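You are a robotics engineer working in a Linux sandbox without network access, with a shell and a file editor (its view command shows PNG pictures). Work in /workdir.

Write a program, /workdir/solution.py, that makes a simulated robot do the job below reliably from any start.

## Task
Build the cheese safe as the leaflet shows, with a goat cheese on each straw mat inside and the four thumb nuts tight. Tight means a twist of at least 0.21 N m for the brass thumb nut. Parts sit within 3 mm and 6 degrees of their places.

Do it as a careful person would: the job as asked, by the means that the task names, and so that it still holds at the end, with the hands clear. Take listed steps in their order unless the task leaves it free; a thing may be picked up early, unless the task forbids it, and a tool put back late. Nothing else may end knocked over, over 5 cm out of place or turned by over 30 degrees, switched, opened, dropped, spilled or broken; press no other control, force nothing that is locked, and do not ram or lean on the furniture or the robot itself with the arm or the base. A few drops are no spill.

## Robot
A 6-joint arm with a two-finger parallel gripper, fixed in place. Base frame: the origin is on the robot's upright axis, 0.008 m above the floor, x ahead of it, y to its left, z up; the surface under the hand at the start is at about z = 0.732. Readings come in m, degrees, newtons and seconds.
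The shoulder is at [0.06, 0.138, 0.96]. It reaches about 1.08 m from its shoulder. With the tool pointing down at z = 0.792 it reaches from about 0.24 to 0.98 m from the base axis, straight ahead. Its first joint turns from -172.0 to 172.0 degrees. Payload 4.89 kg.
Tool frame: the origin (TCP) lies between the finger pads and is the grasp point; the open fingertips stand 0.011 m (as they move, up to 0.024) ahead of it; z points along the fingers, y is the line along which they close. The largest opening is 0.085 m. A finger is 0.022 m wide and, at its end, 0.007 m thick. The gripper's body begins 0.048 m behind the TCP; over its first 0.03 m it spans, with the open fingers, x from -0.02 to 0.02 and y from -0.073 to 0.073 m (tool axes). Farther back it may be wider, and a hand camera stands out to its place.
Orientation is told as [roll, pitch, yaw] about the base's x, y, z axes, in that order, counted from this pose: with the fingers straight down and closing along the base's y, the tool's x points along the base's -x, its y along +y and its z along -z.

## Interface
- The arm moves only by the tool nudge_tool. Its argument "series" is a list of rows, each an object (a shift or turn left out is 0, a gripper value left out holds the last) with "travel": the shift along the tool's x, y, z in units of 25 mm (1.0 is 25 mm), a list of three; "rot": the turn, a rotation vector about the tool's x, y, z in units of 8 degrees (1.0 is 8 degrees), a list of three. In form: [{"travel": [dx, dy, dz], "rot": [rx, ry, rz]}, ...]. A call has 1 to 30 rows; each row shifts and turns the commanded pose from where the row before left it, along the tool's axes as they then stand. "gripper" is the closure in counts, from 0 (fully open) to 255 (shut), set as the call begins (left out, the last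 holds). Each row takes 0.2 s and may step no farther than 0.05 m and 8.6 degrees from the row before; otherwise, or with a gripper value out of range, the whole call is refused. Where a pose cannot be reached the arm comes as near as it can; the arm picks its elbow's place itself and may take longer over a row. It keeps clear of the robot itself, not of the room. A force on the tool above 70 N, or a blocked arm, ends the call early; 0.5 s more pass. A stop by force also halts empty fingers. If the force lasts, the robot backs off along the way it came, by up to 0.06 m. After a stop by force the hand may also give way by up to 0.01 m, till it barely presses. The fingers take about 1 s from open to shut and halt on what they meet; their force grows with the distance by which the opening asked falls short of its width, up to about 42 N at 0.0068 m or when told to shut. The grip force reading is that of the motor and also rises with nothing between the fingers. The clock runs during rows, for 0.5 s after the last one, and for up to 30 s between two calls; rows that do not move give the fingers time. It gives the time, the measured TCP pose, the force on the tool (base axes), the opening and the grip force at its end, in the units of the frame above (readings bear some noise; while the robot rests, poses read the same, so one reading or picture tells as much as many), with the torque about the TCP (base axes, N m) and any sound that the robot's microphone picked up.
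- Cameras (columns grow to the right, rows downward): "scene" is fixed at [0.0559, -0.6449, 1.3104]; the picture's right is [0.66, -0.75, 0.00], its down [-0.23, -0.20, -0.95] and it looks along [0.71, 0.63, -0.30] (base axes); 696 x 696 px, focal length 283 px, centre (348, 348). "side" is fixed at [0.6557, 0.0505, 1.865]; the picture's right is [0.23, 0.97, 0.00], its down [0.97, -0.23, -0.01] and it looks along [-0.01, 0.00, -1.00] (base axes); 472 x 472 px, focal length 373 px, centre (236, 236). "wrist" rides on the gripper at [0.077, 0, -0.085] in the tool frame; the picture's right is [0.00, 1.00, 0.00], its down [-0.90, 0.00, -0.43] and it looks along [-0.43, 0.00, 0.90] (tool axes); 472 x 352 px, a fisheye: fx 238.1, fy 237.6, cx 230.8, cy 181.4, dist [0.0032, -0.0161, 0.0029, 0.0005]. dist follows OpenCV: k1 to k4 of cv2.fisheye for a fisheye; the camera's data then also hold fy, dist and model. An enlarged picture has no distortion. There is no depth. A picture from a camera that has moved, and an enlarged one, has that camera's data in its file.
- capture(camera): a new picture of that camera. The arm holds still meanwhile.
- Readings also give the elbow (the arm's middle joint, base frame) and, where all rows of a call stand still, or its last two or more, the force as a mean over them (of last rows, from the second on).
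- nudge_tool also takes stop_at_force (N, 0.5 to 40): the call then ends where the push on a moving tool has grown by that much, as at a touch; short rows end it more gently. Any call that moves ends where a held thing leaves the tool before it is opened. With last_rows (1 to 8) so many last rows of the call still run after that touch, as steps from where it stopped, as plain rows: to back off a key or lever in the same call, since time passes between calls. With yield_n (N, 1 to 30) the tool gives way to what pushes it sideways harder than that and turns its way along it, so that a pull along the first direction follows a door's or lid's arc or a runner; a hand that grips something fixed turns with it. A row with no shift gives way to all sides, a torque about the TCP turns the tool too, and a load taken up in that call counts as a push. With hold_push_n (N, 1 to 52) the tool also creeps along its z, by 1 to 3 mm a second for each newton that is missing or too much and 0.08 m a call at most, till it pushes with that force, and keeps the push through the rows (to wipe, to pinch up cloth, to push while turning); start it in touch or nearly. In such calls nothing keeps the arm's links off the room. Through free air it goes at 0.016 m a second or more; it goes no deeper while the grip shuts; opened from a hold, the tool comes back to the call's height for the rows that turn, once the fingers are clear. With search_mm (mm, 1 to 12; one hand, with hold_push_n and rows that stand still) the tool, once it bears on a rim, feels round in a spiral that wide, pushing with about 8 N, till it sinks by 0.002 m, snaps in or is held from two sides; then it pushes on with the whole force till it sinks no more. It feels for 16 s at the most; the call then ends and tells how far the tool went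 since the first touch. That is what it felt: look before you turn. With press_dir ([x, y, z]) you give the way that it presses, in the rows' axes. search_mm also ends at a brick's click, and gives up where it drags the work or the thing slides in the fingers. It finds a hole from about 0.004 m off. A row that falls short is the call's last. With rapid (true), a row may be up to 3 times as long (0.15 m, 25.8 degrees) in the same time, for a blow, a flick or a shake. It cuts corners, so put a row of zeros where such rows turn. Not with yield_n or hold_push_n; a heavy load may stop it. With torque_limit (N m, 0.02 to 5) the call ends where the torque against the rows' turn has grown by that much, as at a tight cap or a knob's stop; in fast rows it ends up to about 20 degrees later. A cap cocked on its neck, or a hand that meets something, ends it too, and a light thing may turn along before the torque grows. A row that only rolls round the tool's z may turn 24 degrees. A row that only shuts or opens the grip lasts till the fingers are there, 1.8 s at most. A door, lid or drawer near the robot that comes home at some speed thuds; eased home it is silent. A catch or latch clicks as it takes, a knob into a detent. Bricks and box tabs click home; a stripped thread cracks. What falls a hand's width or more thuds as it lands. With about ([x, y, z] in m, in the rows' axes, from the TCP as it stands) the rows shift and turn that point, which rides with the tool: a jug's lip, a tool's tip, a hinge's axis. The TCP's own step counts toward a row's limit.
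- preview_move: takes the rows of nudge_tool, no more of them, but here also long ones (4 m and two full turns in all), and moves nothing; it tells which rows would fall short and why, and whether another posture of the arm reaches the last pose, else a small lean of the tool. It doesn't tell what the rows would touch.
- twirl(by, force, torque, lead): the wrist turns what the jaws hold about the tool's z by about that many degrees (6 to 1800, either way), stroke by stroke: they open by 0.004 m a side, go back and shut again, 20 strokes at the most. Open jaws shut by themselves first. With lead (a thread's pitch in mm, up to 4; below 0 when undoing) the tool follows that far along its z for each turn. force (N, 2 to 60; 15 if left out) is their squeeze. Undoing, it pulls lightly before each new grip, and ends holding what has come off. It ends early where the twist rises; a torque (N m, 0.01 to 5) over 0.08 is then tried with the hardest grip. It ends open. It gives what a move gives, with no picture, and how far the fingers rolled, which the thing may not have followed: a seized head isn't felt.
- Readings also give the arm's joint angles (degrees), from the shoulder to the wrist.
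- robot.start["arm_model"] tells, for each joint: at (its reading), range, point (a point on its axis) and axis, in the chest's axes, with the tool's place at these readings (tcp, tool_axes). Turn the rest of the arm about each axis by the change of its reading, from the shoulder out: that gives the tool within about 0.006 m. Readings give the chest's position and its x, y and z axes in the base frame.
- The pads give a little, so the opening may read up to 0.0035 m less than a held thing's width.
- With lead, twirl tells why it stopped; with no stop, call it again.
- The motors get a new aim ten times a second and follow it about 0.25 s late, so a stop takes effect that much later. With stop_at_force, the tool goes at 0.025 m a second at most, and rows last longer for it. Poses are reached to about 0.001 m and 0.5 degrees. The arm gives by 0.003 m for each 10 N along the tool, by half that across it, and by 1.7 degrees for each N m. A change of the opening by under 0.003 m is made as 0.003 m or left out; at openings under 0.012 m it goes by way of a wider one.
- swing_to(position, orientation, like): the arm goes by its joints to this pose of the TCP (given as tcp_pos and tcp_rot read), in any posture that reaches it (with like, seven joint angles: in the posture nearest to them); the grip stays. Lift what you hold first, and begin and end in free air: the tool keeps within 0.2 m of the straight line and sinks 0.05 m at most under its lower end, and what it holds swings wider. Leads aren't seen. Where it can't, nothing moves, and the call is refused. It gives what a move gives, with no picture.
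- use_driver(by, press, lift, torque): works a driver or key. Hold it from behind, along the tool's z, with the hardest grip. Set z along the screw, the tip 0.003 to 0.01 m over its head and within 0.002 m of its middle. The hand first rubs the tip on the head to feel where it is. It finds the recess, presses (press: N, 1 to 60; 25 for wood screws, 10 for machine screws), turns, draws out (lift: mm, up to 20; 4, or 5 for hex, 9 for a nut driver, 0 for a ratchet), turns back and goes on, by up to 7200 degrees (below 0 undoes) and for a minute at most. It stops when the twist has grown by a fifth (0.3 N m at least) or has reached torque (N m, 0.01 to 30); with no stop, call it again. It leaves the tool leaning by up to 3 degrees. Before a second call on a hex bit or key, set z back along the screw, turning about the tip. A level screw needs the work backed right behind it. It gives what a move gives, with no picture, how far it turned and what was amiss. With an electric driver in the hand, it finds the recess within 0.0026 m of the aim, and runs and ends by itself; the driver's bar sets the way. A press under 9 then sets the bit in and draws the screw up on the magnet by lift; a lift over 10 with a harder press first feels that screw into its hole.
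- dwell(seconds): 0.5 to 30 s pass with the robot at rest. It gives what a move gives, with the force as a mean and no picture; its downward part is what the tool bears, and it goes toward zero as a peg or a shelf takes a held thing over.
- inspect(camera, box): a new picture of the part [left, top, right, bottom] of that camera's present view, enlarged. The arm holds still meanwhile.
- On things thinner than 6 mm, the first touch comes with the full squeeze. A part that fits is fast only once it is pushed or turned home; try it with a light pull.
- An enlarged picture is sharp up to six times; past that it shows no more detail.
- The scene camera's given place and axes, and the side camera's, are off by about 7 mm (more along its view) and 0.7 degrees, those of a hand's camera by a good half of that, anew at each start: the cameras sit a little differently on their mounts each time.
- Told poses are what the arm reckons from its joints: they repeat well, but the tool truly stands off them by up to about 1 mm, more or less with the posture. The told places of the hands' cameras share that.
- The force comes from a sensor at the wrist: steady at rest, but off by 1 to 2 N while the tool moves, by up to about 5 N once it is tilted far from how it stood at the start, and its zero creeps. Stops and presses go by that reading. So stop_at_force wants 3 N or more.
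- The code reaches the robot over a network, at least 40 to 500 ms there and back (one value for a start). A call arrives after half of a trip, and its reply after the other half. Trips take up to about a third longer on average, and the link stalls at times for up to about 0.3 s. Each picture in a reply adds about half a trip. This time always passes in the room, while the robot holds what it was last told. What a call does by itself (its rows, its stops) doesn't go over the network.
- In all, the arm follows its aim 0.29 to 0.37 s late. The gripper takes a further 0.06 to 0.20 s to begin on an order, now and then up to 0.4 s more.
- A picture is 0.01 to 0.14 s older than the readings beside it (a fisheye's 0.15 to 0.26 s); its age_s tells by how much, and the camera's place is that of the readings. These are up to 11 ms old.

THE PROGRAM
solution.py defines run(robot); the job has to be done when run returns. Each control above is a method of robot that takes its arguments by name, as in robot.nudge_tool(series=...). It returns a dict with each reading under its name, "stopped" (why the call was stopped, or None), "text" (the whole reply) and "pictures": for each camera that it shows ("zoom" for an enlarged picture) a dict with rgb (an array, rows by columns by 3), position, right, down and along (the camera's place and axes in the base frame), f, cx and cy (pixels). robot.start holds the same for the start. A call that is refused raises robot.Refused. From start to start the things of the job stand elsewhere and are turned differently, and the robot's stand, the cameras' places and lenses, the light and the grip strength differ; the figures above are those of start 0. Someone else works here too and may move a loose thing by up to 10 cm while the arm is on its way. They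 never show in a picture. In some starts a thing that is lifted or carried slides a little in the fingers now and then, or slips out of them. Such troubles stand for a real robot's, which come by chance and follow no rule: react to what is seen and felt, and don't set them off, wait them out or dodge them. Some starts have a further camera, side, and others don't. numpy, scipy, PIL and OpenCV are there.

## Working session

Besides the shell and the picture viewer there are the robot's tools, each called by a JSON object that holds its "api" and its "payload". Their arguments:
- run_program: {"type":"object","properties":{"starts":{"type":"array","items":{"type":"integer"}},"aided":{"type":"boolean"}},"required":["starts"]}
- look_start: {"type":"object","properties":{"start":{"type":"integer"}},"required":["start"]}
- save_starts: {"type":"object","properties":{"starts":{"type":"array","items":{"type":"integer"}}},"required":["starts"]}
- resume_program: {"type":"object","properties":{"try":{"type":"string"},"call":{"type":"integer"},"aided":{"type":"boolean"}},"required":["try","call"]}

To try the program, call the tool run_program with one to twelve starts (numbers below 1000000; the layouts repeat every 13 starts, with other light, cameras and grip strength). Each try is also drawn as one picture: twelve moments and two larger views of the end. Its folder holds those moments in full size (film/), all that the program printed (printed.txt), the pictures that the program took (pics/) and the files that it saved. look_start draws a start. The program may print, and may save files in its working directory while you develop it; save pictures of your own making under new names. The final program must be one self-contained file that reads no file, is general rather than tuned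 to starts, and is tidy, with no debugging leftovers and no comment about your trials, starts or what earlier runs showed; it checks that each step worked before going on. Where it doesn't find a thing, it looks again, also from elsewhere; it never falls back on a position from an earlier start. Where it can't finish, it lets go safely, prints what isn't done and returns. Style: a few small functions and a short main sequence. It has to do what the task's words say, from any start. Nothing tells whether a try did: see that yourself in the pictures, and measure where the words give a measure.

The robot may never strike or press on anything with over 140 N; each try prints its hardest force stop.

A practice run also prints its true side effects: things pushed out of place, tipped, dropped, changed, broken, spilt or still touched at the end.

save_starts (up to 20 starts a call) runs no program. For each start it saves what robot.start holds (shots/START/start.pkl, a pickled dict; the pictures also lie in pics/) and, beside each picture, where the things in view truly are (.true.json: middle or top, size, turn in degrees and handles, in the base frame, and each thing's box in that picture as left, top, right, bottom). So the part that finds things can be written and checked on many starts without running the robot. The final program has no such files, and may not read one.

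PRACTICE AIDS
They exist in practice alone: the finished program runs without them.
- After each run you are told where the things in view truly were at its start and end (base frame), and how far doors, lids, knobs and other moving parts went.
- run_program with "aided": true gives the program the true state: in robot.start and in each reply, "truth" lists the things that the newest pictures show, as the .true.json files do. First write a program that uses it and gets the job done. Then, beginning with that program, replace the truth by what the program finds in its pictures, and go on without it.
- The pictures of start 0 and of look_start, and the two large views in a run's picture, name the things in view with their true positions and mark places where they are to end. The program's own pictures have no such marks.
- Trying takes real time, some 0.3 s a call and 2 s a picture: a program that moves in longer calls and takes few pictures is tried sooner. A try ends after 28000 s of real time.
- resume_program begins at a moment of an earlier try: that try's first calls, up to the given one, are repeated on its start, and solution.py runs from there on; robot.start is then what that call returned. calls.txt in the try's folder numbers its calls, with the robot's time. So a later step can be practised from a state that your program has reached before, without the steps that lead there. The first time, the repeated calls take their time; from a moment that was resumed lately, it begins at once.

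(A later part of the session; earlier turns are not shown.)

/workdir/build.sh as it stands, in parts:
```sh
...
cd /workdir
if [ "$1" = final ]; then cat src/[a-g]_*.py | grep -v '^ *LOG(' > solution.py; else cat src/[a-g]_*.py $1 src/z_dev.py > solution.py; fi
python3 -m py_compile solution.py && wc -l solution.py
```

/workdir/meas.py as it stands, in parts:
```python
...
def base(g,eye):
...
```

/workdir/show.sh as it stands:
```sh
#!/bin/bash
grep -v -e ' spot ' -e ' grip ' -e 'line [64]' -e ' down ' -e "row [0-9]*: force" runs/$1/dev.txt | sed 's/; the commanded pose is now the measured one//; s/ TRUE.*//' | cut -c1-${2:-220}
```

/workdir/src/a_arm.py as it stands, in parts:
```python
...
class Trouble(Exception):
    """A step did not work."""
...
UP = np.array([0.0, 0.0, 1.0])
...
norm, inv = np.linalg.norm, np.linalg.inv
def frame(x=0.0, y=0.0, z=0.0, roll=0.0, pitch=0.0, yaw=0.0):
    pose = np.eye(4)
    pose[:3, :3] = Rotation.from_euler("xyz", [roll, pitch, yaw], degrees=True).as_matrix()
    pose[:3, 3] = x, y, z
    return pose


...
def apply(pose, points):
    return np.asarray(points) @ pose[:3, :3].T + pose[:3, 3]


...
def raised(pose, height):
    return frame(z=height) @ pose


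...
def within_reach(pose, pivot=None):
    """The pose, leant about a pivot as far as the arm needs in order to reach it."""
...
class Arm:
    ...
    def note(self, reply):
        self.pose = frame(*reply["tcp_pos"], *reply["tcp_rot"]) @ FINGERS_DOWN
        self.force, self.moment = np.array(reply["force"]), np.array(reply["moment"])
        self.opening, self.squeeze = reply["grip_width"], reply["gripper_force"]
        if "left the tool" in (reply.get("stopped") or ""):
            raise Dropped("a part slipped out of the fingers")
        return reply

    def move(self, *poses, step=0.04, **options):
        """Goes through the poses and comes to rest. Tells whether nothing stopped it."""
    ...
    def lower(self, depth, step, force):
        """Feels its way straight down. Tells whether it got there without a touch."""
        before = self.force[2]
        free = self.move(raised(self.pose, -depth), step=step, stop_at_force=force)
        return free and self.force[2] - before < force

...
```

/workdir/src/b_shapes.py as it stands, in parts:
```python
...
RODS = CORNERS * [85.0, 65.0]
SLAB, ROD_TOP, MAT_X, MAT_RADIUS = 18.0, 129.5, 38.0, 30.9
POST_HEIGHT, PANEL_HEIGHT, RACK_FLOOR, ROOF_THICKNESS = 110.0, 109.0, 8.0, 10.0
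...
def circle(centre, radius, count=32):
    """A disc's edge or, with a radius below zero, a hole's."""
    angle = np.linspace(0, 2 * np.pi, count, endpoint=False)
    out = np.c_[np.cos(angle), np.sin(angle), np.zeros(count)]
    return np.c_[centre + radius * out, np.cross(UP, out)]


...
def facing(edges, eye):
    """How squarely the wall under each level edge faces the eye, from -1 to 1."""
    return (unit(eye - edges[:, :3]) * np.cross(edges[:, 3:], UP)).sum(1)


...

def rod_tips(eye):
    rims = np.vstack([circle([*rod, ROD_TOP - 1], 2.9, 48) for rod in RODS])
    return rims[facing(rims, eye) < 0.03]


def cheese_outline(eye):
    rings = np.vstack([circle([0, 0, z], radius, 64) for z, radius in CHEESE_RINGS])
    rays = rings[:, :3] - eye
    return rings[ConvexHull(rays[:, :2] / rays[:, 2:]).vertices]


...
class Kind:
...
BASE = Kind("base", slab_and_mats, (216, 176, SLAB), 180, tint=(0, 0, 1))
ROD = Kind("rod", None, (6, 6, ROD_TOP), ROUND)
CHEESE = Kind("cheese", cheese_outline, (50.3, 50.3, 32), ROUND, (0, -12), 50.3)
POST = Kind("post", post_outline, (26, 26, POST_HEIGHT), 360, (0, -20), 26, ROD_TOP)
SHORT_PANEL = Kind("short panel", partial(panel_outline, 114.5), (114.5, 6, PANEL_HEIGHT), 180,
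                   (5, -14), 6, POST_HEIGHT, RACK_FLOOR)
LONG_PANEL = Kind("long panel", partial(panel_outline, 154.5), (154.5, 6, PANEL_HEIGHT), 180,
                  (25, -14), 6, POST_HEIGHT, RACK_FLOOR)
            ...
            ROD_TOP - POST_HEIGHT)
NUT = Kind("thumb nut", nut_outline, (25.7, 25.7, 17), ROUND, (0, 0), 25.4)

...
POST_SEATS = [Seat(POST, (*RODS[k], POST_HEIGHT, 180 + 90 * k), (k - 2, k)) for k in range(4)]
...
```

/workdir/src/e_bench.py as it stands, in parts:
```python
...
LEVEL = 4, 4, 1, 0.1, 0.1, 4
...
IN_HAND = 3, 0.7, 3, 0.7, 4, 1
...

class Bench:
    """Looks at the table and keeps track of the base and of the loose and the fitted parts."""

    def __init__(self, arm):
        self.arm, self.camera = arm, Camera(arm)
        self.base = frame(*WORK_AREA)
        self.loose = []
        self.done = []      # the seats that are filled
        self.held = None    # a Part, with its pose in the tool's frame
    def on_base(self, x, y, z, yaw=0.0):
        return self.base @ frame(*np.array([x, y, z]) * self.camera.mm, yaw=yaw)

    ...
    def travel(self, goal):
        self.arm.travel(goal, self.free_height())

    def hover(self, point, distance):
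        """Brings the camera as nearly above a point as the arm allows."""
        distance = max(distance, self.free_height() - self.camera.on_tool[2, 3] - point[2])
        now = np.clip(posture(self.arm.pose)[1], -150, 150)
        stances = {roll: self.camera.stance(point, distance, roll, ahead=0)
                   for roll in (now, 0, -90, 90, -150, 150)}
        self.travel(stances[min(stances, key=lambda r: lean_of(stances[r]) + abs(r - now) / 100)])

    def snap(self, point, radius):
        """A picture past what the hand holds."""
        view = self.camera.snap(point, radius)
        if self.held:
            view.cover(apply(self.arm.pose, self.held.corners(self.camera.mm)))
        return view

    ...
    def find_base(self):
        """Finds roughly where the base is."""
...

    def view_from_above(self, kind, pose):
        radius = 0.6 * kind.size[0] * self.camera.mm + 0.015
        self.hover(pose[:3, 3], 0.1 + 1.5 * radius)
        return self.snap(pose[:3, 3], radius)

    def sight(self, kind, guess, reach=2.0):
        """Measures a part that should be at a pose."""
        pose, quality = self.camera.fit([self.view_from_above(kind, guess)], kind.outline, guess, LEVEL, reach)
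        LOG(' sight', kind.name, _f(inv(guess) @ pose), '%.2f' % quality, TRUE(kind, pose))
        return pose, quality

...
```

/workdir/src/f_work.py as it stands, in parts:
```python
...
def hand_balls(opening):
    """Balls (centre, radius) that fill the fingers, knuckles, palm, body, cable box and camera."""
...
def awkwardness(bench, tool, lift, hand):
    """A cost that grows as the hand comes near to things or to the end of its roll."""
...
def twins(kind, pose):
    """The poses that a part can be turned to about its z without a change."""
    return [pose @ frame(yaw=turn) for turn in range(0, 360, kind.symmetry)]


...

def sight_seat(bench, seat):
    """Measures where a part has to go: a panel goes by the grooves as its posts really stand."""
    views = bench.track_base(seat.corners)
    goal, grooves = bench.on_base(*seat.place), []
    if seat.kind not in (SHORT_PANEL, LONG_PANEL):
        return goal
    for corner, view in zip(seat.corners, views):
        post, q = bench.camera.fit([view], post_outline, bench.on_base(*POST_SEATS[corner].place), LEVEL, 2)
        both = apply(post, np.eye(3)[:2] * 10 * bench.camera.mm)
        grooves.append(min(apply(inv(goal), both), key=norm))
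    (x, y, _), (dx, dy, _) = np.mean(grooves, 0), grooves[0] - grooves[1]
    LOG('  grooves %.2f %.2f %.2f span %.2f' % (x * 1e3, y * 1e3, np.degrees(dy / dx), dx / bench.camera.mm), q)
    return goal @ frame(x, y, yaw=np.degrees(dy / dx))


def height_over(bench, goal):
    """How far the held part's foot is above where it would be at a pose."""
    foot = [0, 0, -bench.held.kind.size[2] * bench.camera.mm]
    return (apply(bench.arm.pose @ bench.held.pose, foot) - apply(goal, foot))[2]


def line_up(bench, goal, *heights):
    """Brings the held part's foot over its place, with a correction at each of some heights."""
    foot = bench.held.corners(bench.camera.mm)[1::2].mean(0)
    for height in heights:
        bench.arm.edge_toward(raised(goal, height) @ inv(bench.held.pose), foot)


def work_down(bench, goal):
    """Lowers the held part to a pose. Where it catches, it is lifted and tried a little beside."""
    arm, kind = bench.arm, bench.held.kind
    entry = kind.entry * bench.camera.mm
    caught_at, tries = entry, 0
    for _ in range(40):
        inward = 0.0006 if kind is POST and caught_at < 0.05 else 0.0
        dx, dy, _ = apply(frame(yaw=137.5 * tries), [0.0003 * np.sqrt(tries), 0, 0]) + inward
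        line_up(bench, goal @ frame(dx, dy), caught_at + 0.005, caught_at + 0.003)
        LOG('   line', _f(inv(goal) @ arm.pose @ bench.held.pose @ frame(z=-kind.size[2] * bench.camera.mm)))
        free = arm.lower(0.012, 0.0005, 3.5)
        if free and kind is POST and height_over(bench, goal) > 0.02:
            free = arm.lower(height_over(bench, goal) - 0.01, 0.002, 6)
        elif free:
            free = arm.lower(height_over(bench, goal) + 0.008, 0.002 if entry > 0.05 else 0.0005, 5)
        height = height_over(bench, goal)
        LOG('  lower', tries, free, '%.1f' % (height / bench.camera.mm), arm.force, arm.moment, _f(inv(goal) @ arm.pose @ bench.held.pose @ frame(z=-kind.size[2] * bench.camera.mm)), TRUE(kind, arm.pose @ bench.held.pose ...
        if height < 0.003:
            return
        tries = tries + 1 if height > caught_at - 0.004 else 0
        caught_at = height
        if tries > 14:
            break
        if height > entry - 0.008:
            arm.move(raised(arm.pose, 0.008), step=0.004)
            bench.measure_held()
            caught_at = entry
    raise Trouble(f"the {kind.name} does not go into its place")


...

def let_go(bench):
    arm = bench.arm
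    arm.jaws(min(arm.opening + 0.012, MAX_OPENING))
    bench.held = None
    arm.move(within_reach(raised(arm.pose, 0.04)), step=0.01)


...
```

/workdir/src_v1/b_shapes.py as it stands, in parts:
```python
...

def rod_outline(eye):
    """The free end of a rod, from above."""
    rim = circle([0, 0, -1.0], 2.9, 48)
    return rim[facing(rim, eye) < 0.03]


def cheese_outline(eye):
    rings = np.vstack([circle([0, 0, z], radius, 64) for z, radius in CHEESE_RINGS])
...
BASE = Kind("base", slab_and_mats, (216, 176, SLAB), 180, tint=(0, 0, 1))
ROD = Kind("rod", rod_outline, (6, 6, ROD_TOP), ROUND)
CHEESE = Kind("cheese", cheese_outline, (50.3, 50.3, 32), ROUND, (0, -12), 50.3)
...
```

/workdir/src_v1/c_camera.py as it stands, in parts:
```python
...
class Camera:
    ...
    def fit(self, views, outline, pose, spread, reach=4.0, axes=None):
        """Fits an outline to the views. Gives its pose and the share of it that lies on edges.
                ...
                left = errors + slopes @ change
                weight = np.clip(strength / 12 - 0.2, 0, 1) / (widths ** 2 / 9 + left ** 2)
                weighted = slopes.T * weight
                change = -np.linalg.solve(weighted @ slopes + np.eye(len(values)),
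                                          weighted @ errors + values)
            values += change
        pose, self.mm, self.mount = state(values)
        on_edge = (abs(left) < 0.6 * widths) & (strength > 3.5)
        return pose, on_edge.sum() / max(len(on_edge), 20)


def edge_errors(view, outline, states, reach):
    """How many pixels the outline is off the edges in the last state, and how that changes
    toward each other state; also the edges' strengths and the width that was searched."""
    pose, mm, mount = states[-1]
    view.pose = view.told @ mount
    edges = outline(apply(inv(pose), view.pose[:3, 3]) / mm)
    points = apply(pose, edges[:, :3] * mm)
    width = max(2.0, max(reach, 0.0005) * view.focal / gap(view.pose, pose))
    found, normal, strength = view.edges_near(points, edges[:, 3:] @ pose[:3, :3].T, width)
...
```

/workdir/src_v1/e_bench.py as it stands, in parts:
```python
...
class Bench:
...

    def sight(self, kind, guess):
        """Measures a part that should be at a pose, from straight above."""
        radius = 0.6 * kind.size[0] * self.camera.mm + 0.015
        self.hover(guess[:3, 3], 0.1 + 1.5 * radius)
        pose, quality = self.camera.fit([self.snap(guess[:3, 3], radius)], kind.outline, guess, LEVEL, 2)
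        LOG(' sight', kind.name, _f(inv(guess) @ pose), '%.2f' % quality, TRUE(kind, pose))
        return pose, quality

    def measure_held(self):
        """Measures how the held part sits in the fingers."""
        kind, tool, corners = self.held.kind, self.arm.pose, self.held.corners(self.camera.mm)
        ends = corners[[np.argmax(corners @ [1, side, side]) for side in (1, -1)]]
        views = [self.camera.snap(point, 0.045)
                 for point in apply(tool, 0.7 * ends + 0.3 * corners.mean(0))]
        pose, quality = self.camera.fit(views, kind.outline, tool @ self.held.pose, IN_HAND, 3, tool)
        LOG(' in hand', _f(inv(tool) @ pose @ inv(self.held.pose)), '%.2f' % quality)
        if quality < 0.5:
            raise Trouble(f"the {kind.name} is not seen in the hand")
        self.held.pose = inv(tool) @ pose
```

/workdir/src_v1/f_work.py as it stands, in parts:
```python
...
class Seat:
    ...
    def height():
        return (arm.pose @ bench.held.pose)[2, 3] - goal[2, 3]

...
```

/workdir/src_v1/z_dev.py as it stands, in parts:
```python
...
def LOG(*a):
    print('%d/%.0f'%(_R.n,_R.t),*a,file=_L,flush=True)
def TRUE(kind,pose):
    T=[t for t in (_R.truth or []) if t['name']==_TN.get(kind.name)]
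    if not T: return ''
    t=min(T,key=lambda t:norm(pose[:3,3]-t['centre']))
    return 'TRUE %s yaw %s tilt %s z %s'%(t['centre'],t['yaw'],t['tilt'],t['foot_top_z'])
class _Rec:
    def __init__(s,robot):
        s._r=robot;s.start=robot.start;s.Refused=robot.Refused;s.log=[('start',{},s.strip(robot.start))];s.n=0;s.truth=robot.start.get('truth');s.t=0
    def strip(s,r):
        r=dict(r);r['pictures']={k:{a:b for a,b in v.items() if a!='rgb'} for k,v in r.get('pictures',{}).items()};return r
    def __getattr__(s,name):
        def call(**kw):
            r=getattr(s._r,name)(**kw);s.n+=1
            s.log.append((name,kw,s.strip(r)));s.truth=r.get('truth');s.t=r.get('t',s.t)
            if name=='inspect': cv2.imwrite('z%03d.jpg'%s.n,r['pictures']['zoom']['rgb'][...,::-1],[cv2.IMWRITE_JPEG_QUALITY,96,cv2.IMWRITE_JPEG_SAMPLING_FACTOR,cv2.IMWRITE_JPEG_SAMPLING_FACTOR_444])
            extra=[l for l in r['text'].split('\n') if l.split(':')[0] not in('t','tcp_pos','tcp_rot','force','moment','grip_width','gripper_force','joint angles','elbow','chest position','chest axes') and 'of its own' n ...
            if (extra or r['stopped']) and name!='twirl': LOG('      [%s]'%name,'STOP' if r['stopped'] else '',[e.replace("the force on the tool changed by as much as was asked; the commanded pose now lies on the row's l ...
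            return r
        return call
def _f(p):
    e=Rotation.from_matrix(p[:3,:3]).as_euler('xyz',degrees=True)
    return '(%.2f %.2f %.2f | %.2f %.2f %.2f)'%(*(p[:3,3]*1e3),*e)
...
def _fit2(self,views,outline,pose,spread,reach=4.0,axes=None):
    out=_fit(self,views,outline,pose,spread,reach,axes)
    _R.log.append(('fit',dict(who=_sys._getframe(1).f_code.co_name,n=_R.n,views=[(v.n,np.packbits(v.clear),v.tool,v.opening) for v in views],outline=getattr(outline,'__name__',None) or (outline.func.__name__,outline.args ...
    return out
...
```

```bash
cd /workdir && cat > ed.py <<'E'
def sub(f,a,b):
    s=open('/workdir/src/'+f).read();assert a in s,(f,a);open('/workdir/src/'+f,'w').write(s.replace(a,b,1))
def between(f,a,b,new):
    s=open('/workdir/src/'+f).read();i=s.index(a);j=s.index(b,i+1) if b else len(s);open('/workdir/src/'+f,'w').write(s[:i]+new+s[j:])
E
python3 - <<'E'
from ed import *
between('b_shapes.py','def rod_tips','def cheese_outline','''def rod_outline(eye):
    """The bevelled tip of a rod, from above."""
    rim = circle([0, 0, -1], 3.0, 36)
    return np.vstack([circle([0, 0, 0], 2.0, 36), rim[facing(rim, eye) < 0.03]])


''')
sub('b_shapes.py','Kind("rod", None,','Kind("rod", rod_outline,')
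sub('c_camera.py','''        return pose, on_edge.sum() / max(len(on_edge), 20)
''','''        return pose, on_edge.sum() / max(len(on_edge), 20)

    def best_fit(self, views, outline, guesses, *options):
        """Fits from one guess after another until the fit is good. Gives the best."""
        best = None, -1.0
        for guess in guesses:
            best = max(best, self.fit(views, outline, guess, *options), key=lambda fit: fit[1])
            if best[1] > 0.86:
                break
        return best
''')
between('e_bench.py','    def view_from_above',None,'''    def sight(self, kind, guess):
        """Measures a part that should be at a pose, from straight above."""
        radius = 0.6 * kind.size[0] * self.camera.mm + 0.015
        self.hover(guess[:3, 3], 0.1 + 1.5 * radius)
        reach = min(2.5, kind.size[0] / 6)
        shifts = sorted(product(0.0015 * reach * np.arange(-2, 3), repeat=2), key=norm)
        pose, quality = self.camera.best_fit([self.snap(guess[:3, 3], radius)], kind.outline,
                                    [guess @ frame(*shift) for shift in shifts], LEVEL, reach)
        LOG(' sight', kind.name, _f(inv(guess) @ pose), '%.2f' % quality, TRUE(kind, pose))
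        return pose, quality

    def track_base(self, corners):
        """Brings the base's pose up to date by the tips of some of its rods."""
        for _ in range(3):
            tips = [self.on_base(*RODS[k], ROD_TOP) for k in corners]
            seen, qualities = zip(*[self.sight(ROD, tip) for tip in tips])
            if min(qualities) > 0.72:
                self.base = level_motion(tips, seen) @ self.base
                LOG(' track', _f(self.base))
                return
            before = self.base
            self.find_base()
            if before[:3, 0] @ self.base[:3, 0] < 0:
                self.base = self.base @ frame(yaw=180)
            self.base = self.sight(BASE, self.base)[0]
        raise Trouble("the rods are not to be seen")

    def measure_held(self):
        """Measures how the held part sits in the fingers, in which it may have slid or swung."""
        kind, tool, corners = self.held.kind, self.arm.pose, self.held.corners(self.camera.mm)
        ends = corners[[np.argmax(corners @ [1, side, side]) for side in (1, -1)]]
        views = [self.camera.snap(point, 0.045)
                 for point in apply(tool, 0.7 * ends + 0.3 * corners.mean(0))]
        slips = sorted(product((0, -4, 4), (0, 5, -5, 10), (0, -4, 4, -9, 9)), key=norm)
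        guesses = [tool @ frame(x / 1000, 0, z / 1000, pitch=pitch) @ self.held.pose
                   for x, z, pitch in slips]
        pose, quality = self.camera.best_fit(views, kind.outline, guesses, IN_HAND, 3, tool)
        LOG(' in hand', _f(inv(tool) @ pose @ inv(self.held.pose)), '%.2f' % quality)
        if quality < 0.6:
            raise Trouble(f"the {kind.name} is not seen in the hand")
        self.held.pose = inv(tool) @ pose


''')
sub('e_bench.py','''class Bench:''','''def level_motion(before, after):
    """The level shift and turn that take the places of some poses to those of others."""
    a, b = (np.array([complex(*pose[:2, 3]) for pose in poses]) for poses in (before, after))
    yaw = np.angle(np.vdot(a - a.mean(), b - b.mean()), deg=True)
    return frame(b.mean().real, b.mean().imag, yaw=yaw) @ frame(-a.mean().real, -a.mean().imag)


class Bench:''')
between('f_work.py','def sight_seat','def height_over','''def sight_seat(bench, seat):
    """Measures where a part has to go: a panel goes by the grooves as its posts really stand."""
    bench.track_base(seat.corners)
    goal, grooves = bench.on_base(*seat.place), []
    if seat.kind not in PANELS:
        return goal
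    for corner in reversed(seat.corners):
        post, _ = bench.sight(POST, bench.on_base(*POST_SEATS[corner].place))
        both = apply(post, np.eye(3)[:2] * 10 * bench.camera.mm)
        grooves.append(min(apply(inv(goal), both), key=norm))
    (x, y, _), (dx, dy, _) = np.mean(grooves, 0), grooves[0] - grooves[1]
    LOG('  grooves %.2f %.2f %.2f span %.2f' % (x * 1e3, y * 1e3, np.degrees(dy / dx), dx / bench.camera.mm))
    return goal @ frame(x, y, yaw=np.degrees(dy / dx))


''')
sub('b_shapes.py','''NUT = Kind(''','''PANELS = SHORT_PANEL, LONG_PANEL
NUT = Kind(''')
between('f_work.py','def work_down','def let_go','''def thread_on(bench, goal, height):
    """Lowers the held part over its rods to a height. Where it catches, it feels for the way."""
    arm = bench.arm
    for _ in range(5):
        arm.lower(height_over(bench, goal) - height, 0.002, 8)
        LOG('  lower', WHERE(bench, goal))
        if height_over(bench, goal) < max(height, 0) + 0.003:
            return
        down = (-UP @ arm.pose[:3, :3]).tolist()
        arm.note(arm.robot.nudge_tool(series=[{}], hold_push_n=8, search_mm=3, press_dir=down))
        LOG('  search', WHERE(bench, goal))
    raise Trouble(f"the {bench.held.kind.name} does not go over its rod")


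def seat_post(bench, goal):
    """Tips the post's foot inward to pass the brass angle, then outward against it."""
    arm = bench.arm
    thread_on(bench, goal, 0.012)
    upright, grip = arm.pose @ bench.held.pose, inv(bench.held.pose)
    for yaw in (0, 1.5, -1.5, 3, -3, 0):
        arm.move(upright @ frame(roll=0.75, pitch=-0.75, yaw=yaw) @ grip)
        LOG('  in', WHERE(bench, goal))
        arm.lower(height_over(bench, goal) + 0.004, 0.001, 9)
        LOG('  lower', WHERE(bench, goal))
        if height_over(bench, goal) < 0.003:
            standing = raised(arm.pose @ bench.held.pose, 0.001)
            arm.move(standing @ frame(roll=-1.5, pitch=1.5) @ grip)
            LOG('  out', WHERE(bench, goal))
            return
    raise Trouble("the post does not pass its brass angle")


def seat_panel(bench, goal):
    """Tries the panel lightly on the grooves, a little beside each time, and slides it down."""
    arm, entry = bench.arm, POST_HEIGHT * bench.camera.mm
    for attempt in range(1, 21):
        arm.lower(0.011, 0.0005, 3.5)
        LOG('  probe', attempt, WHERE(bench, goal))
        if height_over(bench, goal) < entry - 0.004:
            arm.lower(height_over(bench, goal) + 0.005, 0.002, 9)
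            LOG('  lower', WHERE(bench, goal))
            if height_over(bench, goal) < 0.004:
                return
        arm.move(raised(arm.pose, entry + 0.01 - height_over(bench, goal)), step=0.005)
        bench.measure_held()
        beside = apply(frame(yaw=137.5 * attempt), [0.0003 * np.sqrt(attempt), 0, 0])
        line_up(bench, goal @ frame(*beside), entry + 0.007, entry + 0.004)
    raise Trouble(f"the {bench.held.kind.name} does not go into its grooves")


def seat_part(bench, goal):
    """Carries the held part to its seat and lowers it until it rests there."""
    kind, entry = bench.held.kind, bench.held.kind.entry * bench.camera.mm
    hand, grip = hand_balls(bench.arm.opening + 0.01), inv(bench.held.pose)
    goal = min(twins(kind, goal), key=lambda pose: awkwardness(bench, pose @ grip, entry, hand))
    bench.travel(within_reach(raised(goal @ grip, entry + 0.02)))
    bench.measure_held()
    bench.arm.move(raised(goal, entry + 0.01) @ inv(bench.held.pose))
    line_up(bench, goal, entry + 0.007, entry + 0.004)
    LOG('  line', WHERE(bench, goal))
    if kind is POST:
        seat_post(bench, goal)
    elif kind in PANELS:
        seat_panel(bench, goal)
    else:
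        thread_on(bench, goal, -0.008)


''')
sub('z_dev.py','class _Rec:','''def WHERE(bench,goal):
    arm=bench.arm;k=bench.held.kind;f=frame(z=-k.size[2]*bench.camera.mm)
    return '%s F%s M%s %s'%(_f(inv(goal@f)@arm.pose@bench.held.pose@f),np.round(arm.force@goal[:3,:3],1),np.round(arm.moment@goal[:3,:3],2),TRUE(k,arm.pose@bench.held.pose))
class _Rec:''')
sub('z_dev.py',"who=_sys._getframe(1).f_code.co_name","who=_sys._getframe(2 if _sys._getframe(1).f_code.co_name=='best_fit' else 1).f_code.co_name")
E
./build.sh
```

```text
1050 solution.py
```

{"api": "run_program", "payload": {"starts": [0,3,4,5,8,10], "aided": true}}

```text
start 0: the program ran to its end; ended at 1498 s after 473 calls; force stops 0; side effects: none; picture: runs/018_start0/film.png
truly, at the start (base frame, m): grooved post middle [0.694, 0.184, 0.783], turned -77.0 degrees; grooved post middle [0.644, 0.23, 0.783], turned 15.0 degrees; grooved post middle [0.799, 0.265, 0.783], turned 162.0 degrees; grooved post middle [0.674, 0.327, 0.783], turned 65.0 degrees; short mesh panel middle [0.853, 0.19, 0.79], turned -87.0 degrees; short mesh panel middle [0.893, 0.192, 0.79], turned -87.0 degrees; long mesh panel middle [0.932, 0.194, 0.79], turned -87.0 degrees; long mesh panel middle [0.971, 0.196, 0.79], turned -87.0 degrees; round goat cheese middle [0.657, -0.241, 0.754], turned 119.0 degrees; round goat cheese middle [0.531, -0.236, 0.746], turned -97.0 degrees; cheese safe roof middle [0.834, -0.308, 0.75], turned 170.0 degrees; brass thumb nut middle [0.515, -0.056, 0.739], turned 79.0 degrees; brass thumb nut middle [0.597, 0.088, 0.739], turned 79.0 degrees; brass thumb nut middle [0.952, -0.068, 0.739], turned 68.0 degrees; brass thumb nut middle [0.959, 0.062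, 0.739], turned -148.0 degrees; cheese safe base middle [0.793, -0.016, 0.8], turned -103.0 degrees
truly, at the end (base frame, m): grooved post middle [0.713, -0.076, 0.8], turned -14.0 degrees; grooved post middle [0.751, 0.078, 0.8], turned -104.0 degrees; grooved post middle [0.87, 0.048, 0.8], turned 166.0 degrees; grooved post middle [0.831, -0.106, 0.8], turned 76.0 degrees; short mesh panel middle [0.811, 0.063, 0.799], turned 166.0 degrees; short mesh panel middle [0.772, -0.091, 0.799], turned 166.0 degrees; long mesh panel middle [0.732, 0.001, 0.799], turned -104.0 degrees; long mesh panel middle [0.85, -0.029, 0.799], turned 76.0 degrees; round goat cheese middle [0.783, -0.05, 0.763], turned 46.0 degrees; round goat cheese middle [0.8, 0.021, 0.763], turned -81.0 degrees; cheese safe roof middle [0.791, -0.013, 0.873], turned -104.0 degrees; brass thumb nut middle [0.752, 0.078, 0.869], turned 149.0 degrees; brass thumb nut middle [0.713, -0.077, 0.874], turned 92.0 degrees; brass thumb nut middle [0.831, -0.106, 0.874], turned -127.0 degrees; brass thumb nut middle [0.87, 0.048, 0.869], turned -177.0 degrees; panel stand middle [0.912, 0.193, 0.744], turned -87.0 degrees
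Trying again: the thumb nut has moved.

start 3: the program ran to its end; ended at 839 s after 364 calls; force stops 0; side effects: safe panel0 is still touched; picture: runs/018_start3/film.png
truly, at the start (base frame, m): grooved post middle [0.515, 0.444, 0.797], turned -56.0 degrees; grooved post middle [0.428, 0.454, 0.797], turned 28.0 degrees; grooved post middle [0.384, 0.519, 0.797], turned -171.0 degrees; grooved post middle [0.463, 0.565, 0.797], turned 102.0 degrees; short mesh panel middle [0.597, 0.501, 0.805], turned -72.0 degrees; short mesh panel middle [0.638, 0.514, 0.805], turned -72.0 degrees; long mesh panel middle [0.68, 0.527, 0.805], turned -72.0 degrees; long mesh panel middle [0.721, 0.541, 0.805], turned -72.0 degrees; round goat cheese middle [0.455, 0.042, 0.757], turned 120.0 degrees; round goat cheese middle [0.337, 0.171, 0.757], turned -42.0 degrees; cheese safe roof middle [0.73, -0.068, 0.761], turned -81.0 degrees; brass thumb nut middle [0.775, 0.347, 0.749], turned 168.0 degrees; brass thumb nut middle [0.403, 0.308, 0.749], turned -175.0 degrees; brass thumb nut middle [0.429, 0.243, 0.749], turned 12.0 degrees; brass thumb nut middle [0.782, 0.26, 0.749], turned 31.0 degrees; cheese slate middle [0.547, 0.068, 0.744], turned -85.0 degrees
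truly, at the end (base frame, m): grooved post middle [0.686, 0.209, 0.816], turned 96.0 degrees; grooved post middle [0.535, 0.371, 0.816], turned -81.0 degrees; grooved post middle [0.552, 0.195, 0.816], turned 5.0 degrees; grooved post middle [0.669, 0.384, 0.816], turned -170.0 degrees; short mesh panel middle [0.589, 0.374, 0.924], turned -176.0 degrees; short mesh panel middle [0.638, 0.514, 0.805], turned -72.0 degrees; long mesh panel middle [0.68, 0.527, 0.805], turned -72.0 degrees; long mesh panel middle [0.721, 0.541, 0.805], turned -72.0 degrees; round goat cheese middle [0.613, 0.251, 0.775], turned -145.0 degrees; round goat cheese middle [0.607, 0.329, 0.775], turned -37.0 degrees; cheese safe roof middle [0.73, -0.068, 0.761], turned -81.0 degrees; brass thumb nut middle [0.775, 0.347, 0.749], turned 168.0 degrees; brass thumb nut middle [0.403, 0.308, 0.749], turned -175.0 degrees; brass thumb nut middle [0.429, 0.243, 0.749], turned 12.0 degrees; brass thumb nut middle [0.782, 0.26, 0.749], turned 31.0 degrees; cheese safe base middle [0.611, 0.29, 0.817], turned -84.0 degrees
Trying again: the short panel does not go into its grooves.
Not finished: the short panel does not go into its grooves.

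start 4: the program ran to its end; ended at 1586 s after 505 calls; force stops 0; side effects: none; picture: runs/018_start4/film.png
truly, at the start (base frame, m): grooved post middle [0.441, 0.425, 0.789], turned -99.0 degrees; grooved post middle [0.523, 0.482, 0.789], turned 1.0 degrees; grooved post middle [0.508, 0.554, 0.789], turned -142.0 degrees; grooved post middle [0.591, 0.584, 0.789], turned 92.0 degrees; short mesh panel middle [0.676, 0.616, 0.796], turned -121.0 degrees; short mesh panel middle [0.713, 0.595, 0.796], turned -121.0 degrees; long mesh panel middle [0.749, 0.573, 0.796], turned -121.0 degrees; long mesh panel middle [0.785, 0.551, 0.796], turned -121.0 degrees; round goat cheese middle [0.418, 0.318, 0.75], turned 57.0 degrees; round goat cheese middle [0.442, 0.026, 0.75], turned -7.0 degrees; cheese safe roof middle [0.778, 0.007, 0.754], turned 13.0 degrees; brass thumb nut middle [0.775, 0.432, 0.742], turned -126.0 degrees; brass thumb nut middle [0.444, 0.628, 0.742], turned -22.0 degrees; brass thumb nut middle [0.409, 0.471, 0.742], turned 178.0 degrees; brass thumb nut middle [0.382, 0.185, 0.742], turned -15.0 degrees; cheese slate middle [0.558, 0.104, 0.737], turned -88.0 degrees
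truly, at the end (base frame, m): grooved post middle [0.566, 0.405, 0.807], turned -88.0 degrees; grooved post middle [0.572, 0.233, 0.807], turned 2.0 degrees; grooved post middle [0.703, 0.238, 0.807], turned 91.0 degrees; grooved post middle [0.697, 0.41, 0.807], turned -178.0 degrees; short mesh panel middle [0.632, 0.407, 0.807], turned -178.0 degrees; short mesh panel middle [0.638, 0.236, 0.807], turned -178.0 degrees; long mesh panel middle [0.569, 0.32, 0.807], turned -88.0 degrees; long mesh panel middle [0.7, 0.324, 0.807], turned -88.0 degrees; round goat cheese middle [0.636, 0.283, 0.768], turned 120.0 degrees; round goat cheese middle [0.633, 0.359, 0.768], turned 25.0 degrees; cheese safe roof middle [0.635, 0.321, 0.883], turned 92.0 degrees; brass thumb nut middle [0.697, 0.409, 0.881], turned -116.0 degrees; brass thumb nut middle [0.703, 0.238, 0.881], turned -100.0 degrees; brass thumb nut middle [0.572, 0.234, 0.881], turned 130.0 degrees; brass thumb nut middle [0.566, 0.405, 0.881], turned -34.0 degrees; panel stand middle [0.731, 0.584, 0.747], turned -121.0 degrees
Trying again: the base is not to be seen.
Trying again: a part slipped out of the fingers.

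start 5: the program ran to its end; ended at 2103 s after 516 calls; force stops 0; side effects: none; picture: runs/018_start5/film.png
truly, at the start (base frame, m): grooved post middle [0.729, 0.148, 0.797], turned -101.0 degrees; grooved post middle [0.65, 0.213, 0.797], turned -39.0 degrees; grooved post middle [0.802, 0.172, 0.797], turned 161.0 degrees; grooved post middle [0.767, 0.392, 0.797], turned 78.0 degrees; short mesh panel middle [0.898, 0.252, 0.804], turned -123.0 degrees; short mesh panel middle [0.933, 0.229, 0.804], turned -123.0 degrees; long mesh panel middle [0.967, 0.206, 0.804], turned -123.0 degrees; long mesh panel middle [1.002, 0.184, 0.804], turned -123.0 degrees; round goat cheese middle [0.589, 0.132, 0.758], turned 31.0 degrees; round goat cheese middle [0.529, 0.002, 0.758], turned -151.0 degrees; cheese safe roof middle [0.877, -0.284, 0.762], turned -92.0 degrees; brass thumb nut middle [0.915, -0.123, 0.751], turned -169.0 degrees; brass thumb nut middle [0.634, 0.295, 0.751], turned 171.0 degrees; brass thumb nut middle [0.776, 0.258, 0.751], turned -115.0 degrees; brass thumb nut middle [0.546, -0.196, 0.751], turned 80.0 degrees; cheese slate middle [0.635, -0.194, 0.746], turned 77.0 degrees
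truly, at the end (base frame, m): grooved post middle [0.724, 0.093, 0.814], turned -102.0 degrees; grooved post middle [0.685, -0.071, 0.814], turned -13.0 degrees; grooved post middle [0.81, -0.1, 0.814], turned 78.0 degrees; grooved post middle [0.85, 0.063, 0.814], turned 167.0 degrees; short mesh panel middle [0.787, 0.079, 0.814], turned 166.0 degrees; short mesh panel middle [0.748, -0.085, 0.814], turned 167.0 degrees; long mesh panel middle [0.704, 0.011, 0.814], turned -104.0 degrees; long mesh panel middle [0.831, -0.018, 0.814], turned -104.0 degrees; round goat cheese middle [0.759, -0.04, 0.776], turned -77.0 degrees; round goat cheese middle [0.776, 0.034, 0.776], turned -133.0 degrees; cheese safe roof middle [0.768, -0.004, 0.889], turned 77.0 degrees; brass thumb nut middle [0.85, 0.063, 0.887], turned 102.0 degrees; brass thumb nut middle [0.685, -0.07, 0.887], turned -43.0 degrees; brass thumb nut middle [0.81, -0.1, 0.887], turned 61.0 degrees; brass thumb nut middle [0.725, 0.093, 0.887], turned -66.0 degrees; cheese safe base middle [0.768, -0.004, 0.815], turned -103.0 degrees
Trying again: a part slipped out of the fingers.
Trying again: the fingers missed the thumb nut.

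start 8: the program ran to its end; ended at 648 s after 347 calls; force stops 0; side effects: safe panel0 is still touched; picture: runs/018_start8/film.png
truly, at the start (base frame, m): grooved post middle [0.502, 0.444, 0.795], turned -104.0 degrees; grooved post middle [0.454, 0.483, 0.795], turned -8.0 degrees; grooved post middle [0.534, 0.526, 0.795], turned 164.0 degrees; grooved post middle [0.523, 0.594, 0.795], turned 83.0 degrees; short mesh panel middle [0.676, 0.542, 0.802], turned -109.0 degrees; short mesh panel middle [0.714, 0.529, 0.802], turned -109.0 degrees; long mesh panel middle [0.752, 0.516, 0.802], turned -109.0 degrees; long mesh panel middle [0.79, 0.503, 0.802], turned -109.0 degrees; round goat cheese middle [0.427, 0.198, 0.758], turned -35.0 degrees; round goat cheese middle [0.371, 0.018, 0.758], turned 125.0 degrees; cheese safe roof middle [0.747, -0.058, 0.762], turned 14.0 degrees; brass thumb nut middle [0.399, 0.323, 0.751], turned -155.0 degrees; brass thumb nut middle [0.47, 0.36, 0.751], turned 14.0 degrees; brass thumb nut middle [0.524, -0.056, 0.751], turned 58.0 degrees; brass thumb nut middle [0.356, 0.189, 0.751], turned -170.0 degrees
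truly, at the end (base frame, m): grooved post middle [0.577, 0.192, 0.812], turned -5.0 degrees; grooved post middle [0.59, 0.354, 0.812], turned -95.0 degrees; grooved post middle [0.7, 0.183, 0.812], turned 85.0 degrees; grooved post middle [0.714, 0.344, 0.812], turned 175.0 degrees; short mesh panel middle [0.65, 0.348, 0.919], turned 173.0 degrees; short mesh panel middle [0.714, 0.529, 0.802], turned -109.0 degrees; long mesh panel middle [0.752, 0.516, 0.802], turned -109.0 degrees; long mesh panel middle [0.79, 0.503, 0.802], turned -109.0 degrees; round goat cheese middle [0.642, 0.233, 0.775], turned 50.0 degrees; round goat cheese middle [0.648, 0.305, 0.775], turned 150.0 degrees; cheese safe roof middle [0.747, -0.058, 0.762], turned 14.0 degrees; brass thumb nut middle [0.399, 0.323, 0.751], turned -155.0 degrees; brass thumb nut middle [0.47, 0.36, 0.751], turned 14.0 degrees; brass thumb nut middle [0.524, -0.056, 0.751], turned 58.0 degrees; brass thumb nut middle [0.356, 0.189, 0.751], turned -170.0 degrees; cheese safe base middle [0.645, 0.268, 0.813], turned -95.0 degrees
Trying again: the short panel does not go into its grooves.
Not finished: the short panel does not go into its grooves.

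start 10: the program ran to its end; ended at 1742 s after 528 calls; force stops 0; side effects: none; picture: runs/018_start10/film.png
truly, at the start (base frame, m): grooved post middle [0.599, 0.362, 0.796], turned -81.0 degrees; grooved post middle [0.573, 0.42, 0.796], turned 34.0 degrees; grooved post middle [0.487, 0.49, 0.796], turned 163.0 degrees; grooved post middle [0.695, 0.671, 0.796], turned 133.0 degrees; short mesh panel middle [0.744, 0.517, 0.803], turned -94.0 degrees; short mesh panel middle [0.783, 0.514, 0.803], turned -94.0 degrees; long mesh panel middle [0.822, 0.511, 0.803], turned -94.0 degrees; long mesh panel middle [0.861, 0.508, 0.803], turned -94.0 degrees; round goat cheese middle [0.478, 0.108, 0.759], turned 166.0 degrees; round goat cheese middle [0.901, 0.317, 0.759], turned 120.0 degrees; cheese safe roof middle [0.893, -0.019, 0.763], turned -12.0 degrees; brass thumb nut middle [0.654, 0.575, 0.752], turned -104.0 degrees; brass thumb nut middle [0.507, 0.187, 0.752], turned -1.0 degrees; brass thumb nut middle [0.557, 0.358, 0.752], turned 18.0 degrees; brass thumb nut middle [0.554, 0.206, 0.752], turned 152.0 degrees; cheese slate middle [0.693, 0.045, 0.748], turned -81.0 degrees
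truly, at the end (base frame, m): grooved post middle [0.696, 0.182, 0.812], turned 9.0 degrees; grooved post middle [0.815, 0.202, 0.812], turned 101.0 degrees; grooved post middle [0.67, 0.339, 0.812], turned -81.0 degrees; grooved post middle [0.79, 0.359, 0.812], turned -171.0 degrees; short mesh panel middle [0.73, 0.348, 0.812], turned -171.0 degrees; short mesh panel middle [0.755, 0.192, 0.812], turned -170.0 degrees; long mesh panel middle [0.683, 0.26, 0.812], turned 100.0 degrees; long mesh panel middle [0.803, 0.281, 0.812], turned -81.0 degrees; round goat cheese middle [0.737, 0.306, 0.776], turned 176.0 degrees; round goat cheese middle [0.749, 0.236, 0.776], turned -51.0 degrees; cheese safe roof middle [0.743, 0.271, 0.883], turned 99.0 degrees; brass thumb nut middle [0.815, 0.202, 0.881], turned 151.0 degrees; brass thumb nut middle [0.79, 0.359, 0.881], turned -141.0 degrees; brass thumb nut middle [0.695, 0.182, 0.881], turned -89.0 degrees; brass thumb nut middle [0.67, 0.34, 0.881], turned 79.0 degrees; cheese safe base middle [0.743, 0.271, 0.813], turned -81.0 degrees
Trying again: the cheese has moved.
Trying again: a part slipped out of the fingers.
Trying again: a part slipped out of the fingers.
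```

```bash
cd /workdir; grep -v -e ' spot ' -e ' grip ' -e ' down ' -e 'row [0-9]*: force' runs/018_start0/dev.txt | awk '/take roof/{p=1} p' | grep -v -e 'sight rod' -e track -e shut | sed "s/\[.*chest axes[^']*', //; s/TRUE \[[^]]*\]//; s/F\[.*M\[[^]]*\]//" | cut -c1-250
```

```text
344/766  take roof (832.82 -307.28 740.14 | 0.83 -0.08 170.05) (-0.12 -0.16 0.26 | 0.83 -0.10 0.06) 1.00 1.00  yaw 170.0 tilt 0 z [0.731, 0.769]
351/779  in hand (0.25 -0.16 0.63 | 0.42 0.67 -0.07) 0.85
354/786   line (-0.46 -0.17 22.05 | 0.07 -0.05 -0.30)   yaw -104.0 tilt 0 z [0.873, 0.912]
355/789   lower (-1.00 0.06 2.25 | 0.17 -0.45 -0.21)   yaw -103.0 tilt 2 z [0.851, 0.895]
359/796  sight roof (-0.61 0.27 2.26 | -0.01 0.15 -0.39) 0.89  yaw -103.0 tilt 2 z [0.851, 0.895]
367/811  take thumb nut (513.99 -56.08 746.74 | 0.07 -0.16 0.00) (0.06 -0.14 0.09 | 0.07 -0.16 0.00) 1.00 1.00  yaw 79.0 tilt 0 z [0.732, 0.747]
374/823  in hand (-0.13 -0.19 1.74 | -0.00 -1.14 -0.00) 0.92
377/828   line (0.35 0.36 3.41 | -0.15 0.10 0.12)   yaw 96.0 tilt 1 z [0.874, 0.891]
378/831   lower (0.09 0.64 -5.59 | -0.10 0.19 0.12)   yaw 96.0 tilt 0 z [0.866, 0.881]
379/897  twirl 'fingers rolled: 1040.0', 'strokes: 7'] (750.80 75.40 891.30 | -178.90 0.90 26.90)  yaw 132.0 tilt 0 z [0.863, 0.879]
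380/957  twirl 'fingers rolled: 663.0', 'strokes: 6', 'stopped: the twist at the wrist rose to the torque asked for'] (751.20 76.10 889.20 | -179.00 -1.20 103.10)  yaw 149.0 tilt 0 z [0.861, 0.877]
384/963  sight thumb nut (0.50 0.93 -0.29 | 0.00 -0.00 0.00) 1.00  yaw 149.0 tilt 0 z [0.861, 0.877]
392/978  take thumb nut (595.46 88.57 747.71 | -7.88 0.99 -0.08) (-0.13 0.11 0.73 | -7.88 0.99 -0.08) 0.69 0.63  yaw 79.0 tilt 0 z [0.732, 0.747]
399/990  in hand (-0.24 -0.59 1.01 | 0.06 -2.74 0.00) 0.90
402/995   line (0.13 -0.63 4.28 | -0.15 -0.19 -0.28)   yaw 62.0 tilt 1 z [0.874, 0.891]
403/998   lower (0.46 -0.67 -1.02 | -0.15 -0.19 -0.28)   yaw 62.0 tilt 1 z [0.869, 0.885]
404/1063  twirl 'fingers rolled: 1060.0', 'strokes: 7'] (716.10 -79.40 902.40 | -179.10 2.90 6.20)  yaw 82.0 tilt 2 z [0.866, 0.883]
409/1072  sight thumb nut (2.31 2.07 4.52 | 0.00 0.00 -0.01) 1.00  yaw 92.0 tilt 2 z [0.866, 0.883]
418/1092  take thumb nut (951.01 -67.87 745.72 | 0.07 -0.09 0.00) (-0.07 0.15 -0.89 | 0.07 -0.09 0.00) 0.50 0.00  yaw 70.0 tilt 0 z [0.732, 0.747]
418/1092 TROUBLE the thumb nut has moved
430/1115  take thumb nut (908.08 -133.16 746.66 | -5.74 -1.97 0.08) (0.14 -0.02 0.02 | -5.74 -1.97 0.08) 0.71 0.79  yaw 70.0 tilt 0 z [0.732, 0.747]
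437/1127  in hand (0.48 -0.60 0.05 | -0.45 -3.67 -0.01) 0.90
440/1132   line (0.15 0.14 4.01 | -0.18 -0.36 0.08)   yaw 32.0 tilt 1 z [0.874, 0.891]
441/1135   lower (0.24 0.07 -4.19 | -0.18 -0.36 0.08)   yaw 32.0 tilt 0 z [0.867, 0.883]
442/1201  twirl 'fingers rolled: 1060.0', 'strokes: 7'] (831.70 -106.40 898.00 | -179.30 2.80 6.60)  yaw 51.0 tilt 2 z [0.866, 0.883]
443/1264  twirl 'fingers rolled: 900.0', 'strokes: 6'] (831.50 -106.60 900.90 | -179.20 2.80 6.80)  yaw -129.0 tilt 2 z [0.866, 0.883]
448/1312  sight thumb nut (0.13 0.33 4.60 | -0.00 0.00 -0.01) 1.00  yaw -127.0 tilt 2 z [0.866, 0.883]
456/1332  take thumb nut (958.62 62.36 746.22 | -1.25 -2.48 0.02) (0.01 0.08 -0.48 | -1.25 -2.48 0.02) 0.75 0.94  yaw -148.0 tilt 0 z [0.732, 0.747]
463/1344  in hand (0.01 -0.90 0.99 | -0.31 -0.87 -0.00) 0.97
466/1350   line (0.47 -0.15 3.99 | 0.49 0.21 0.12)   yaw 139.0 tilt 1 z [0.874, 0.891]
467/1352   lower (-0.11 -0.06 -5.01 | 0.49 0.21 0.12)   yaw 139.0 tilt 0 z [0.866, 0.881]
468/1420  twirl 'fingers rolled: 1040.0', 'strokes: 7'] (868.90 47.80 891.70 | -179.60 0.20 27.50)  yaw -179.0 tilt 0 z [0.863, 0.879]
469/1491  twirl 'fingers rolled: 721.0', 'strokes: 7', 'stopped: the twist at the wrist rose to the torque asked for'] (869.10 48.00 890.30 | 179.40 -0.80 -163.00)  yaw -177.0 tilt 0 z [0.861, 0.877]
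473/1497  sight thumb nut (0.51 0.14 0.08 | 0.00 0.00 -0.00) 1.00  yaw -177.0 tilt 0 z [0.861, 0.877]
```

```bash
cd /workdir && for s in 3 8; do echo == $s; ./show.sh 018_start$s 150 | grep -B6 -A22 -m1 grooves | grep -v -e shut -e track; done; grep -h DROP runs/018*/dev.txt
```

```text
== 3
201/452  sight post (0.67 -0.07 0.22 | 0.00 -0.00 0.18) 0.95
203/454  sight rod (0.40 -0.07 0.60 | 0.00 -0.00 -0.00) 0.93 
205/457  sight rod (0.19 0.03 0.45 | 0.00 -0.00 -0.00) 0.99 
207/460  sight post (-0.50 -0.74 -0.07 | -0.00 -0.00 -0.10) 0.93
209/463  sight post (0.61 0.55 -0.22 | -0.00 0.00 0.19) 0.95
209/463   grooves 0.68 0.06 -0.53 span 110.12
215/473  take short panel (596.24 500.82 860.82 | -0.06 -0.07 107.69) (-0.30 -0.21 -0.47 | -0.06 -0.07 0.05) 0.98 0.98
222/487  in hand (1.49 0.27 -4.26 | 0.16 -0.39 0.19) 0.91
225/492   line (-0.01 0.13 118.69 | 0.21 0.05 0.26) F[-0.3  0.1 -0.6] M[-0.02 -0.08  0.  ]
226/498   probe 1 (-0.00 0.12 106.99 | 0.21 0.05 0.26) F[-0.6 -0.  -0.5] M[-0.02 -0.1   0.01]
228/510   lower (-0.68 0.86 4.31 | 0.31 -0.14 0.26) F[ 0.3 -0.   0.4] M[ 0.01 -0.16  0.  ]
231/516  in hand (0.10 0.32 -2.04 | -0.03 -0.75 -0.18) 0.88
234/526   probe 2 (-0.19 0.58 107.09 | 0.34 -0.69 -0.07) F[-0.1  0.  -0.7] M[ 0.02 -0.04  0.01]
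236/539   lower (-0.47 0.90 6.10 | 0.24 -0.89 -0.07) F[0.4 0.4 0.3] M[-0.04 -0.17  0.01]
239/545  in hand (0.48 0.13 0.01 | -0.17 0.44 -0.45) 0.93
242/554   probe 3 (-0.33 0.14 106.55 | 0.52 -0.26 -0.12) F[ 0.6  0.  -0.8] M[0.04 0.1  0.01]
244/567   lower (-0.89 0.88 6.16 | 0.42 -0.46 -0.12) F[ 0.6 -0.3  0.4] M[ 0.07 -0.08  0.02]
247/573  in hand (0.15 0.44 -2.87 | 0.21 -1.10 -0.15) 0.93
250/583   probe 4 (0.71 0.36 106.01 | 0.20 -1.36 0.03) F[-0.3 -0.6 -0.7] M[ 0.1  -0.09  0.01]
252/595   lower (0.40 0.87 9.33 | 0.20 -1.56 0.03) F[ 0.1 -0.5 -0.3] M[ 0.02 -0.14  0.02]
255/601  in hand (-0.13 -0.26 1.62 | -0.31 1.24 -0.03) 0.92
258/611   probe 5 (-1.03 0.44 106.51 | 0.63 -0.12 0.05) F[ 0.1 -0.3 -0.9] M[ 0.07 -0.04  0.02]
260/623   lower (-1.29 0.95 7.41 | 0.53 -0.22 0.05) F[0.5 0.4 0. ] M[-0.02 -0.12  0.04]
263/629  in hand (0.07 -0.01 -1.01 | 0.29 -1.11 0.12) 0.95
266/639   probe 6 (0.93 -0.11 106.70 | 0.23 -1.22 -0.07) F[-0.1 -0.5 -0.8] M[ 0.05 -0.04  0.  ]
268/651   lower (0.05 0.33 8.60 | 0.23 -1.32 -0.07) F[ 0.3 -0.  -0.2] M[ 0.01 -0.08  0.02]
271/657  in hand (0.01 0.10 2.21 | -0.37 1.17 0.13) 0.92
== 8
198/424  sight post (0.53 0.42 0.11 | 0.00 0.00 0.65) 0.93
200/427  sight rod (0.27 0.01 0.46 | -0.00 -0.00 -0.00) 0.92 
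202/430  sight rod (-0.17 -0.11 0.57 | -0.00 -0.00 -0.00) 0.97 
204/432  sight post (-0.66 -0.35 -0.38 | -0.00 -0.00 -0.23) 0.95
206/435  sight post (0.46 0.89 -0.17 | 0.00 0.00 0.44) 0.96
206/435   grooves 0.41 0.17 -0.87 span 109.89
212/445  take short panel (675.62 542.20 854.29 | -0.13 -0.03 71.04) (0.06 -0.05 -0.65 | -0.13 -0.03 0.08) 0.95 0.94
219/458  in hand (1.74 -0.72 -6.87 | -0.27 -0.55 -0.56) 0.92
222/462   line (0.57 0.33 108.81 | 0.27 -0.01 -0.01) F[-1.6 -0.7  0.8] M[ 0.12 -0.17  0.02]
223/468   probe 1 (0.28 0.22 96.81 | 0.27 -0.01 -0.01) F[-2.  -0.7  0.6] M[ 0.09 -0.3   0.02]
225/480   lower (-0.99 0.04 6.42 | 0.27 -0.11 -0.01) F[-1.1 -1.   0.8] M[ 0.19 -0.21  0.03]
228/485  in hand (0.29 -0.44 -1.78 | 0.03 -0.51 0.58) 0.91
231/491   probe 2 (-1.87 0.07 108.51 | 0.23 -0.22 -0.09) F[-2.4 -1.   1.6] M[0.13 0.21 0.01]
234/493  in hand (0.69 0.16 -1.00 | -0.01 -3.31 0.08) 0.91
237/498   probe 3 (0.71 -0.84 109.11 | 0.24 -3.83 -0.17) F[-1.2 -1.1  0.5] M[ 0.14 -0.18  0.01]
240/500  in hand (0.24 -0.61 -4.39 | -0.11 -3.87 0.41) 0.93
243/510   probe 4 (2.14 -0.14 99.47 | 0.26 -8.00 0.02) F[ 2.3 -1.3  3.4] M[ 0.05 -0.47  0.03]
244/512   lower (2.35 -0.06 93.77 | 0.36 -8.00 0.01) F[ 2.7 -0.9  0.8] M[ 0.08 -0.17  0.04]
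247/514  in hand (4.58 -0.09 -6.76 | -0.00 4.16 -0.10) 0.87
250/524   probe 5 (-2.82 -0.10 96.83 | 0.42 -2.94 0.11) F[-12.6  -1.1  11.2] M[ 0.05  0.07 -0.01]
251/527   lower (0.51 -0.33 86.85 | 0.63 -3.34 0.09) F[-1.2 -0.7 -0.2] M[ 0.06 -0.02 -0.  ]
254/529  in hand (1.37 1.03 -2.83 | 0.42 -2.49 -0.72) 0.97
257/538   probe 6 (1.29 0.15 97.44 | -0.28 -5.83 -0.12) F[-1.  -1.   0.4] M[ 0.12 -0.14  0.02]
258/541   lower (2.69 -0.38 90.68 | -0.28 -6.23 -0.22) F[ 2.2 -1.3  1.5] M[ 0.17 -0.23 -0.  ]
261/543  in hand (2.63 -0.14 -1.88 | -0.07 3.46 -0.61) 0.97
264/548   probe 7 (-1.04 0.06 109.15 | -0.18 -2.47 -0.03) F[-0.3 -0.9  1. ] M[ 0.11 -0.15 -0.  ]
267/550  in hand (0.30 0.33 0.05 | 0.14 0.69 0.07) 0.94
398/943 DROP thumb nut (506.20 187.50 933.70 | -179.90 -0.10 -150.00)
438/1155 DROP thumb nut (516.20 230.50 933.60 | -179.90 -0.20 -178.90)
362/795 DROP roof (777.40 7.40 798.90 | -179.60 -0.10 -167.10)
95/207 DROP post (708.80 117.50 1012.90 | -179.90 0.00 89.30)
```

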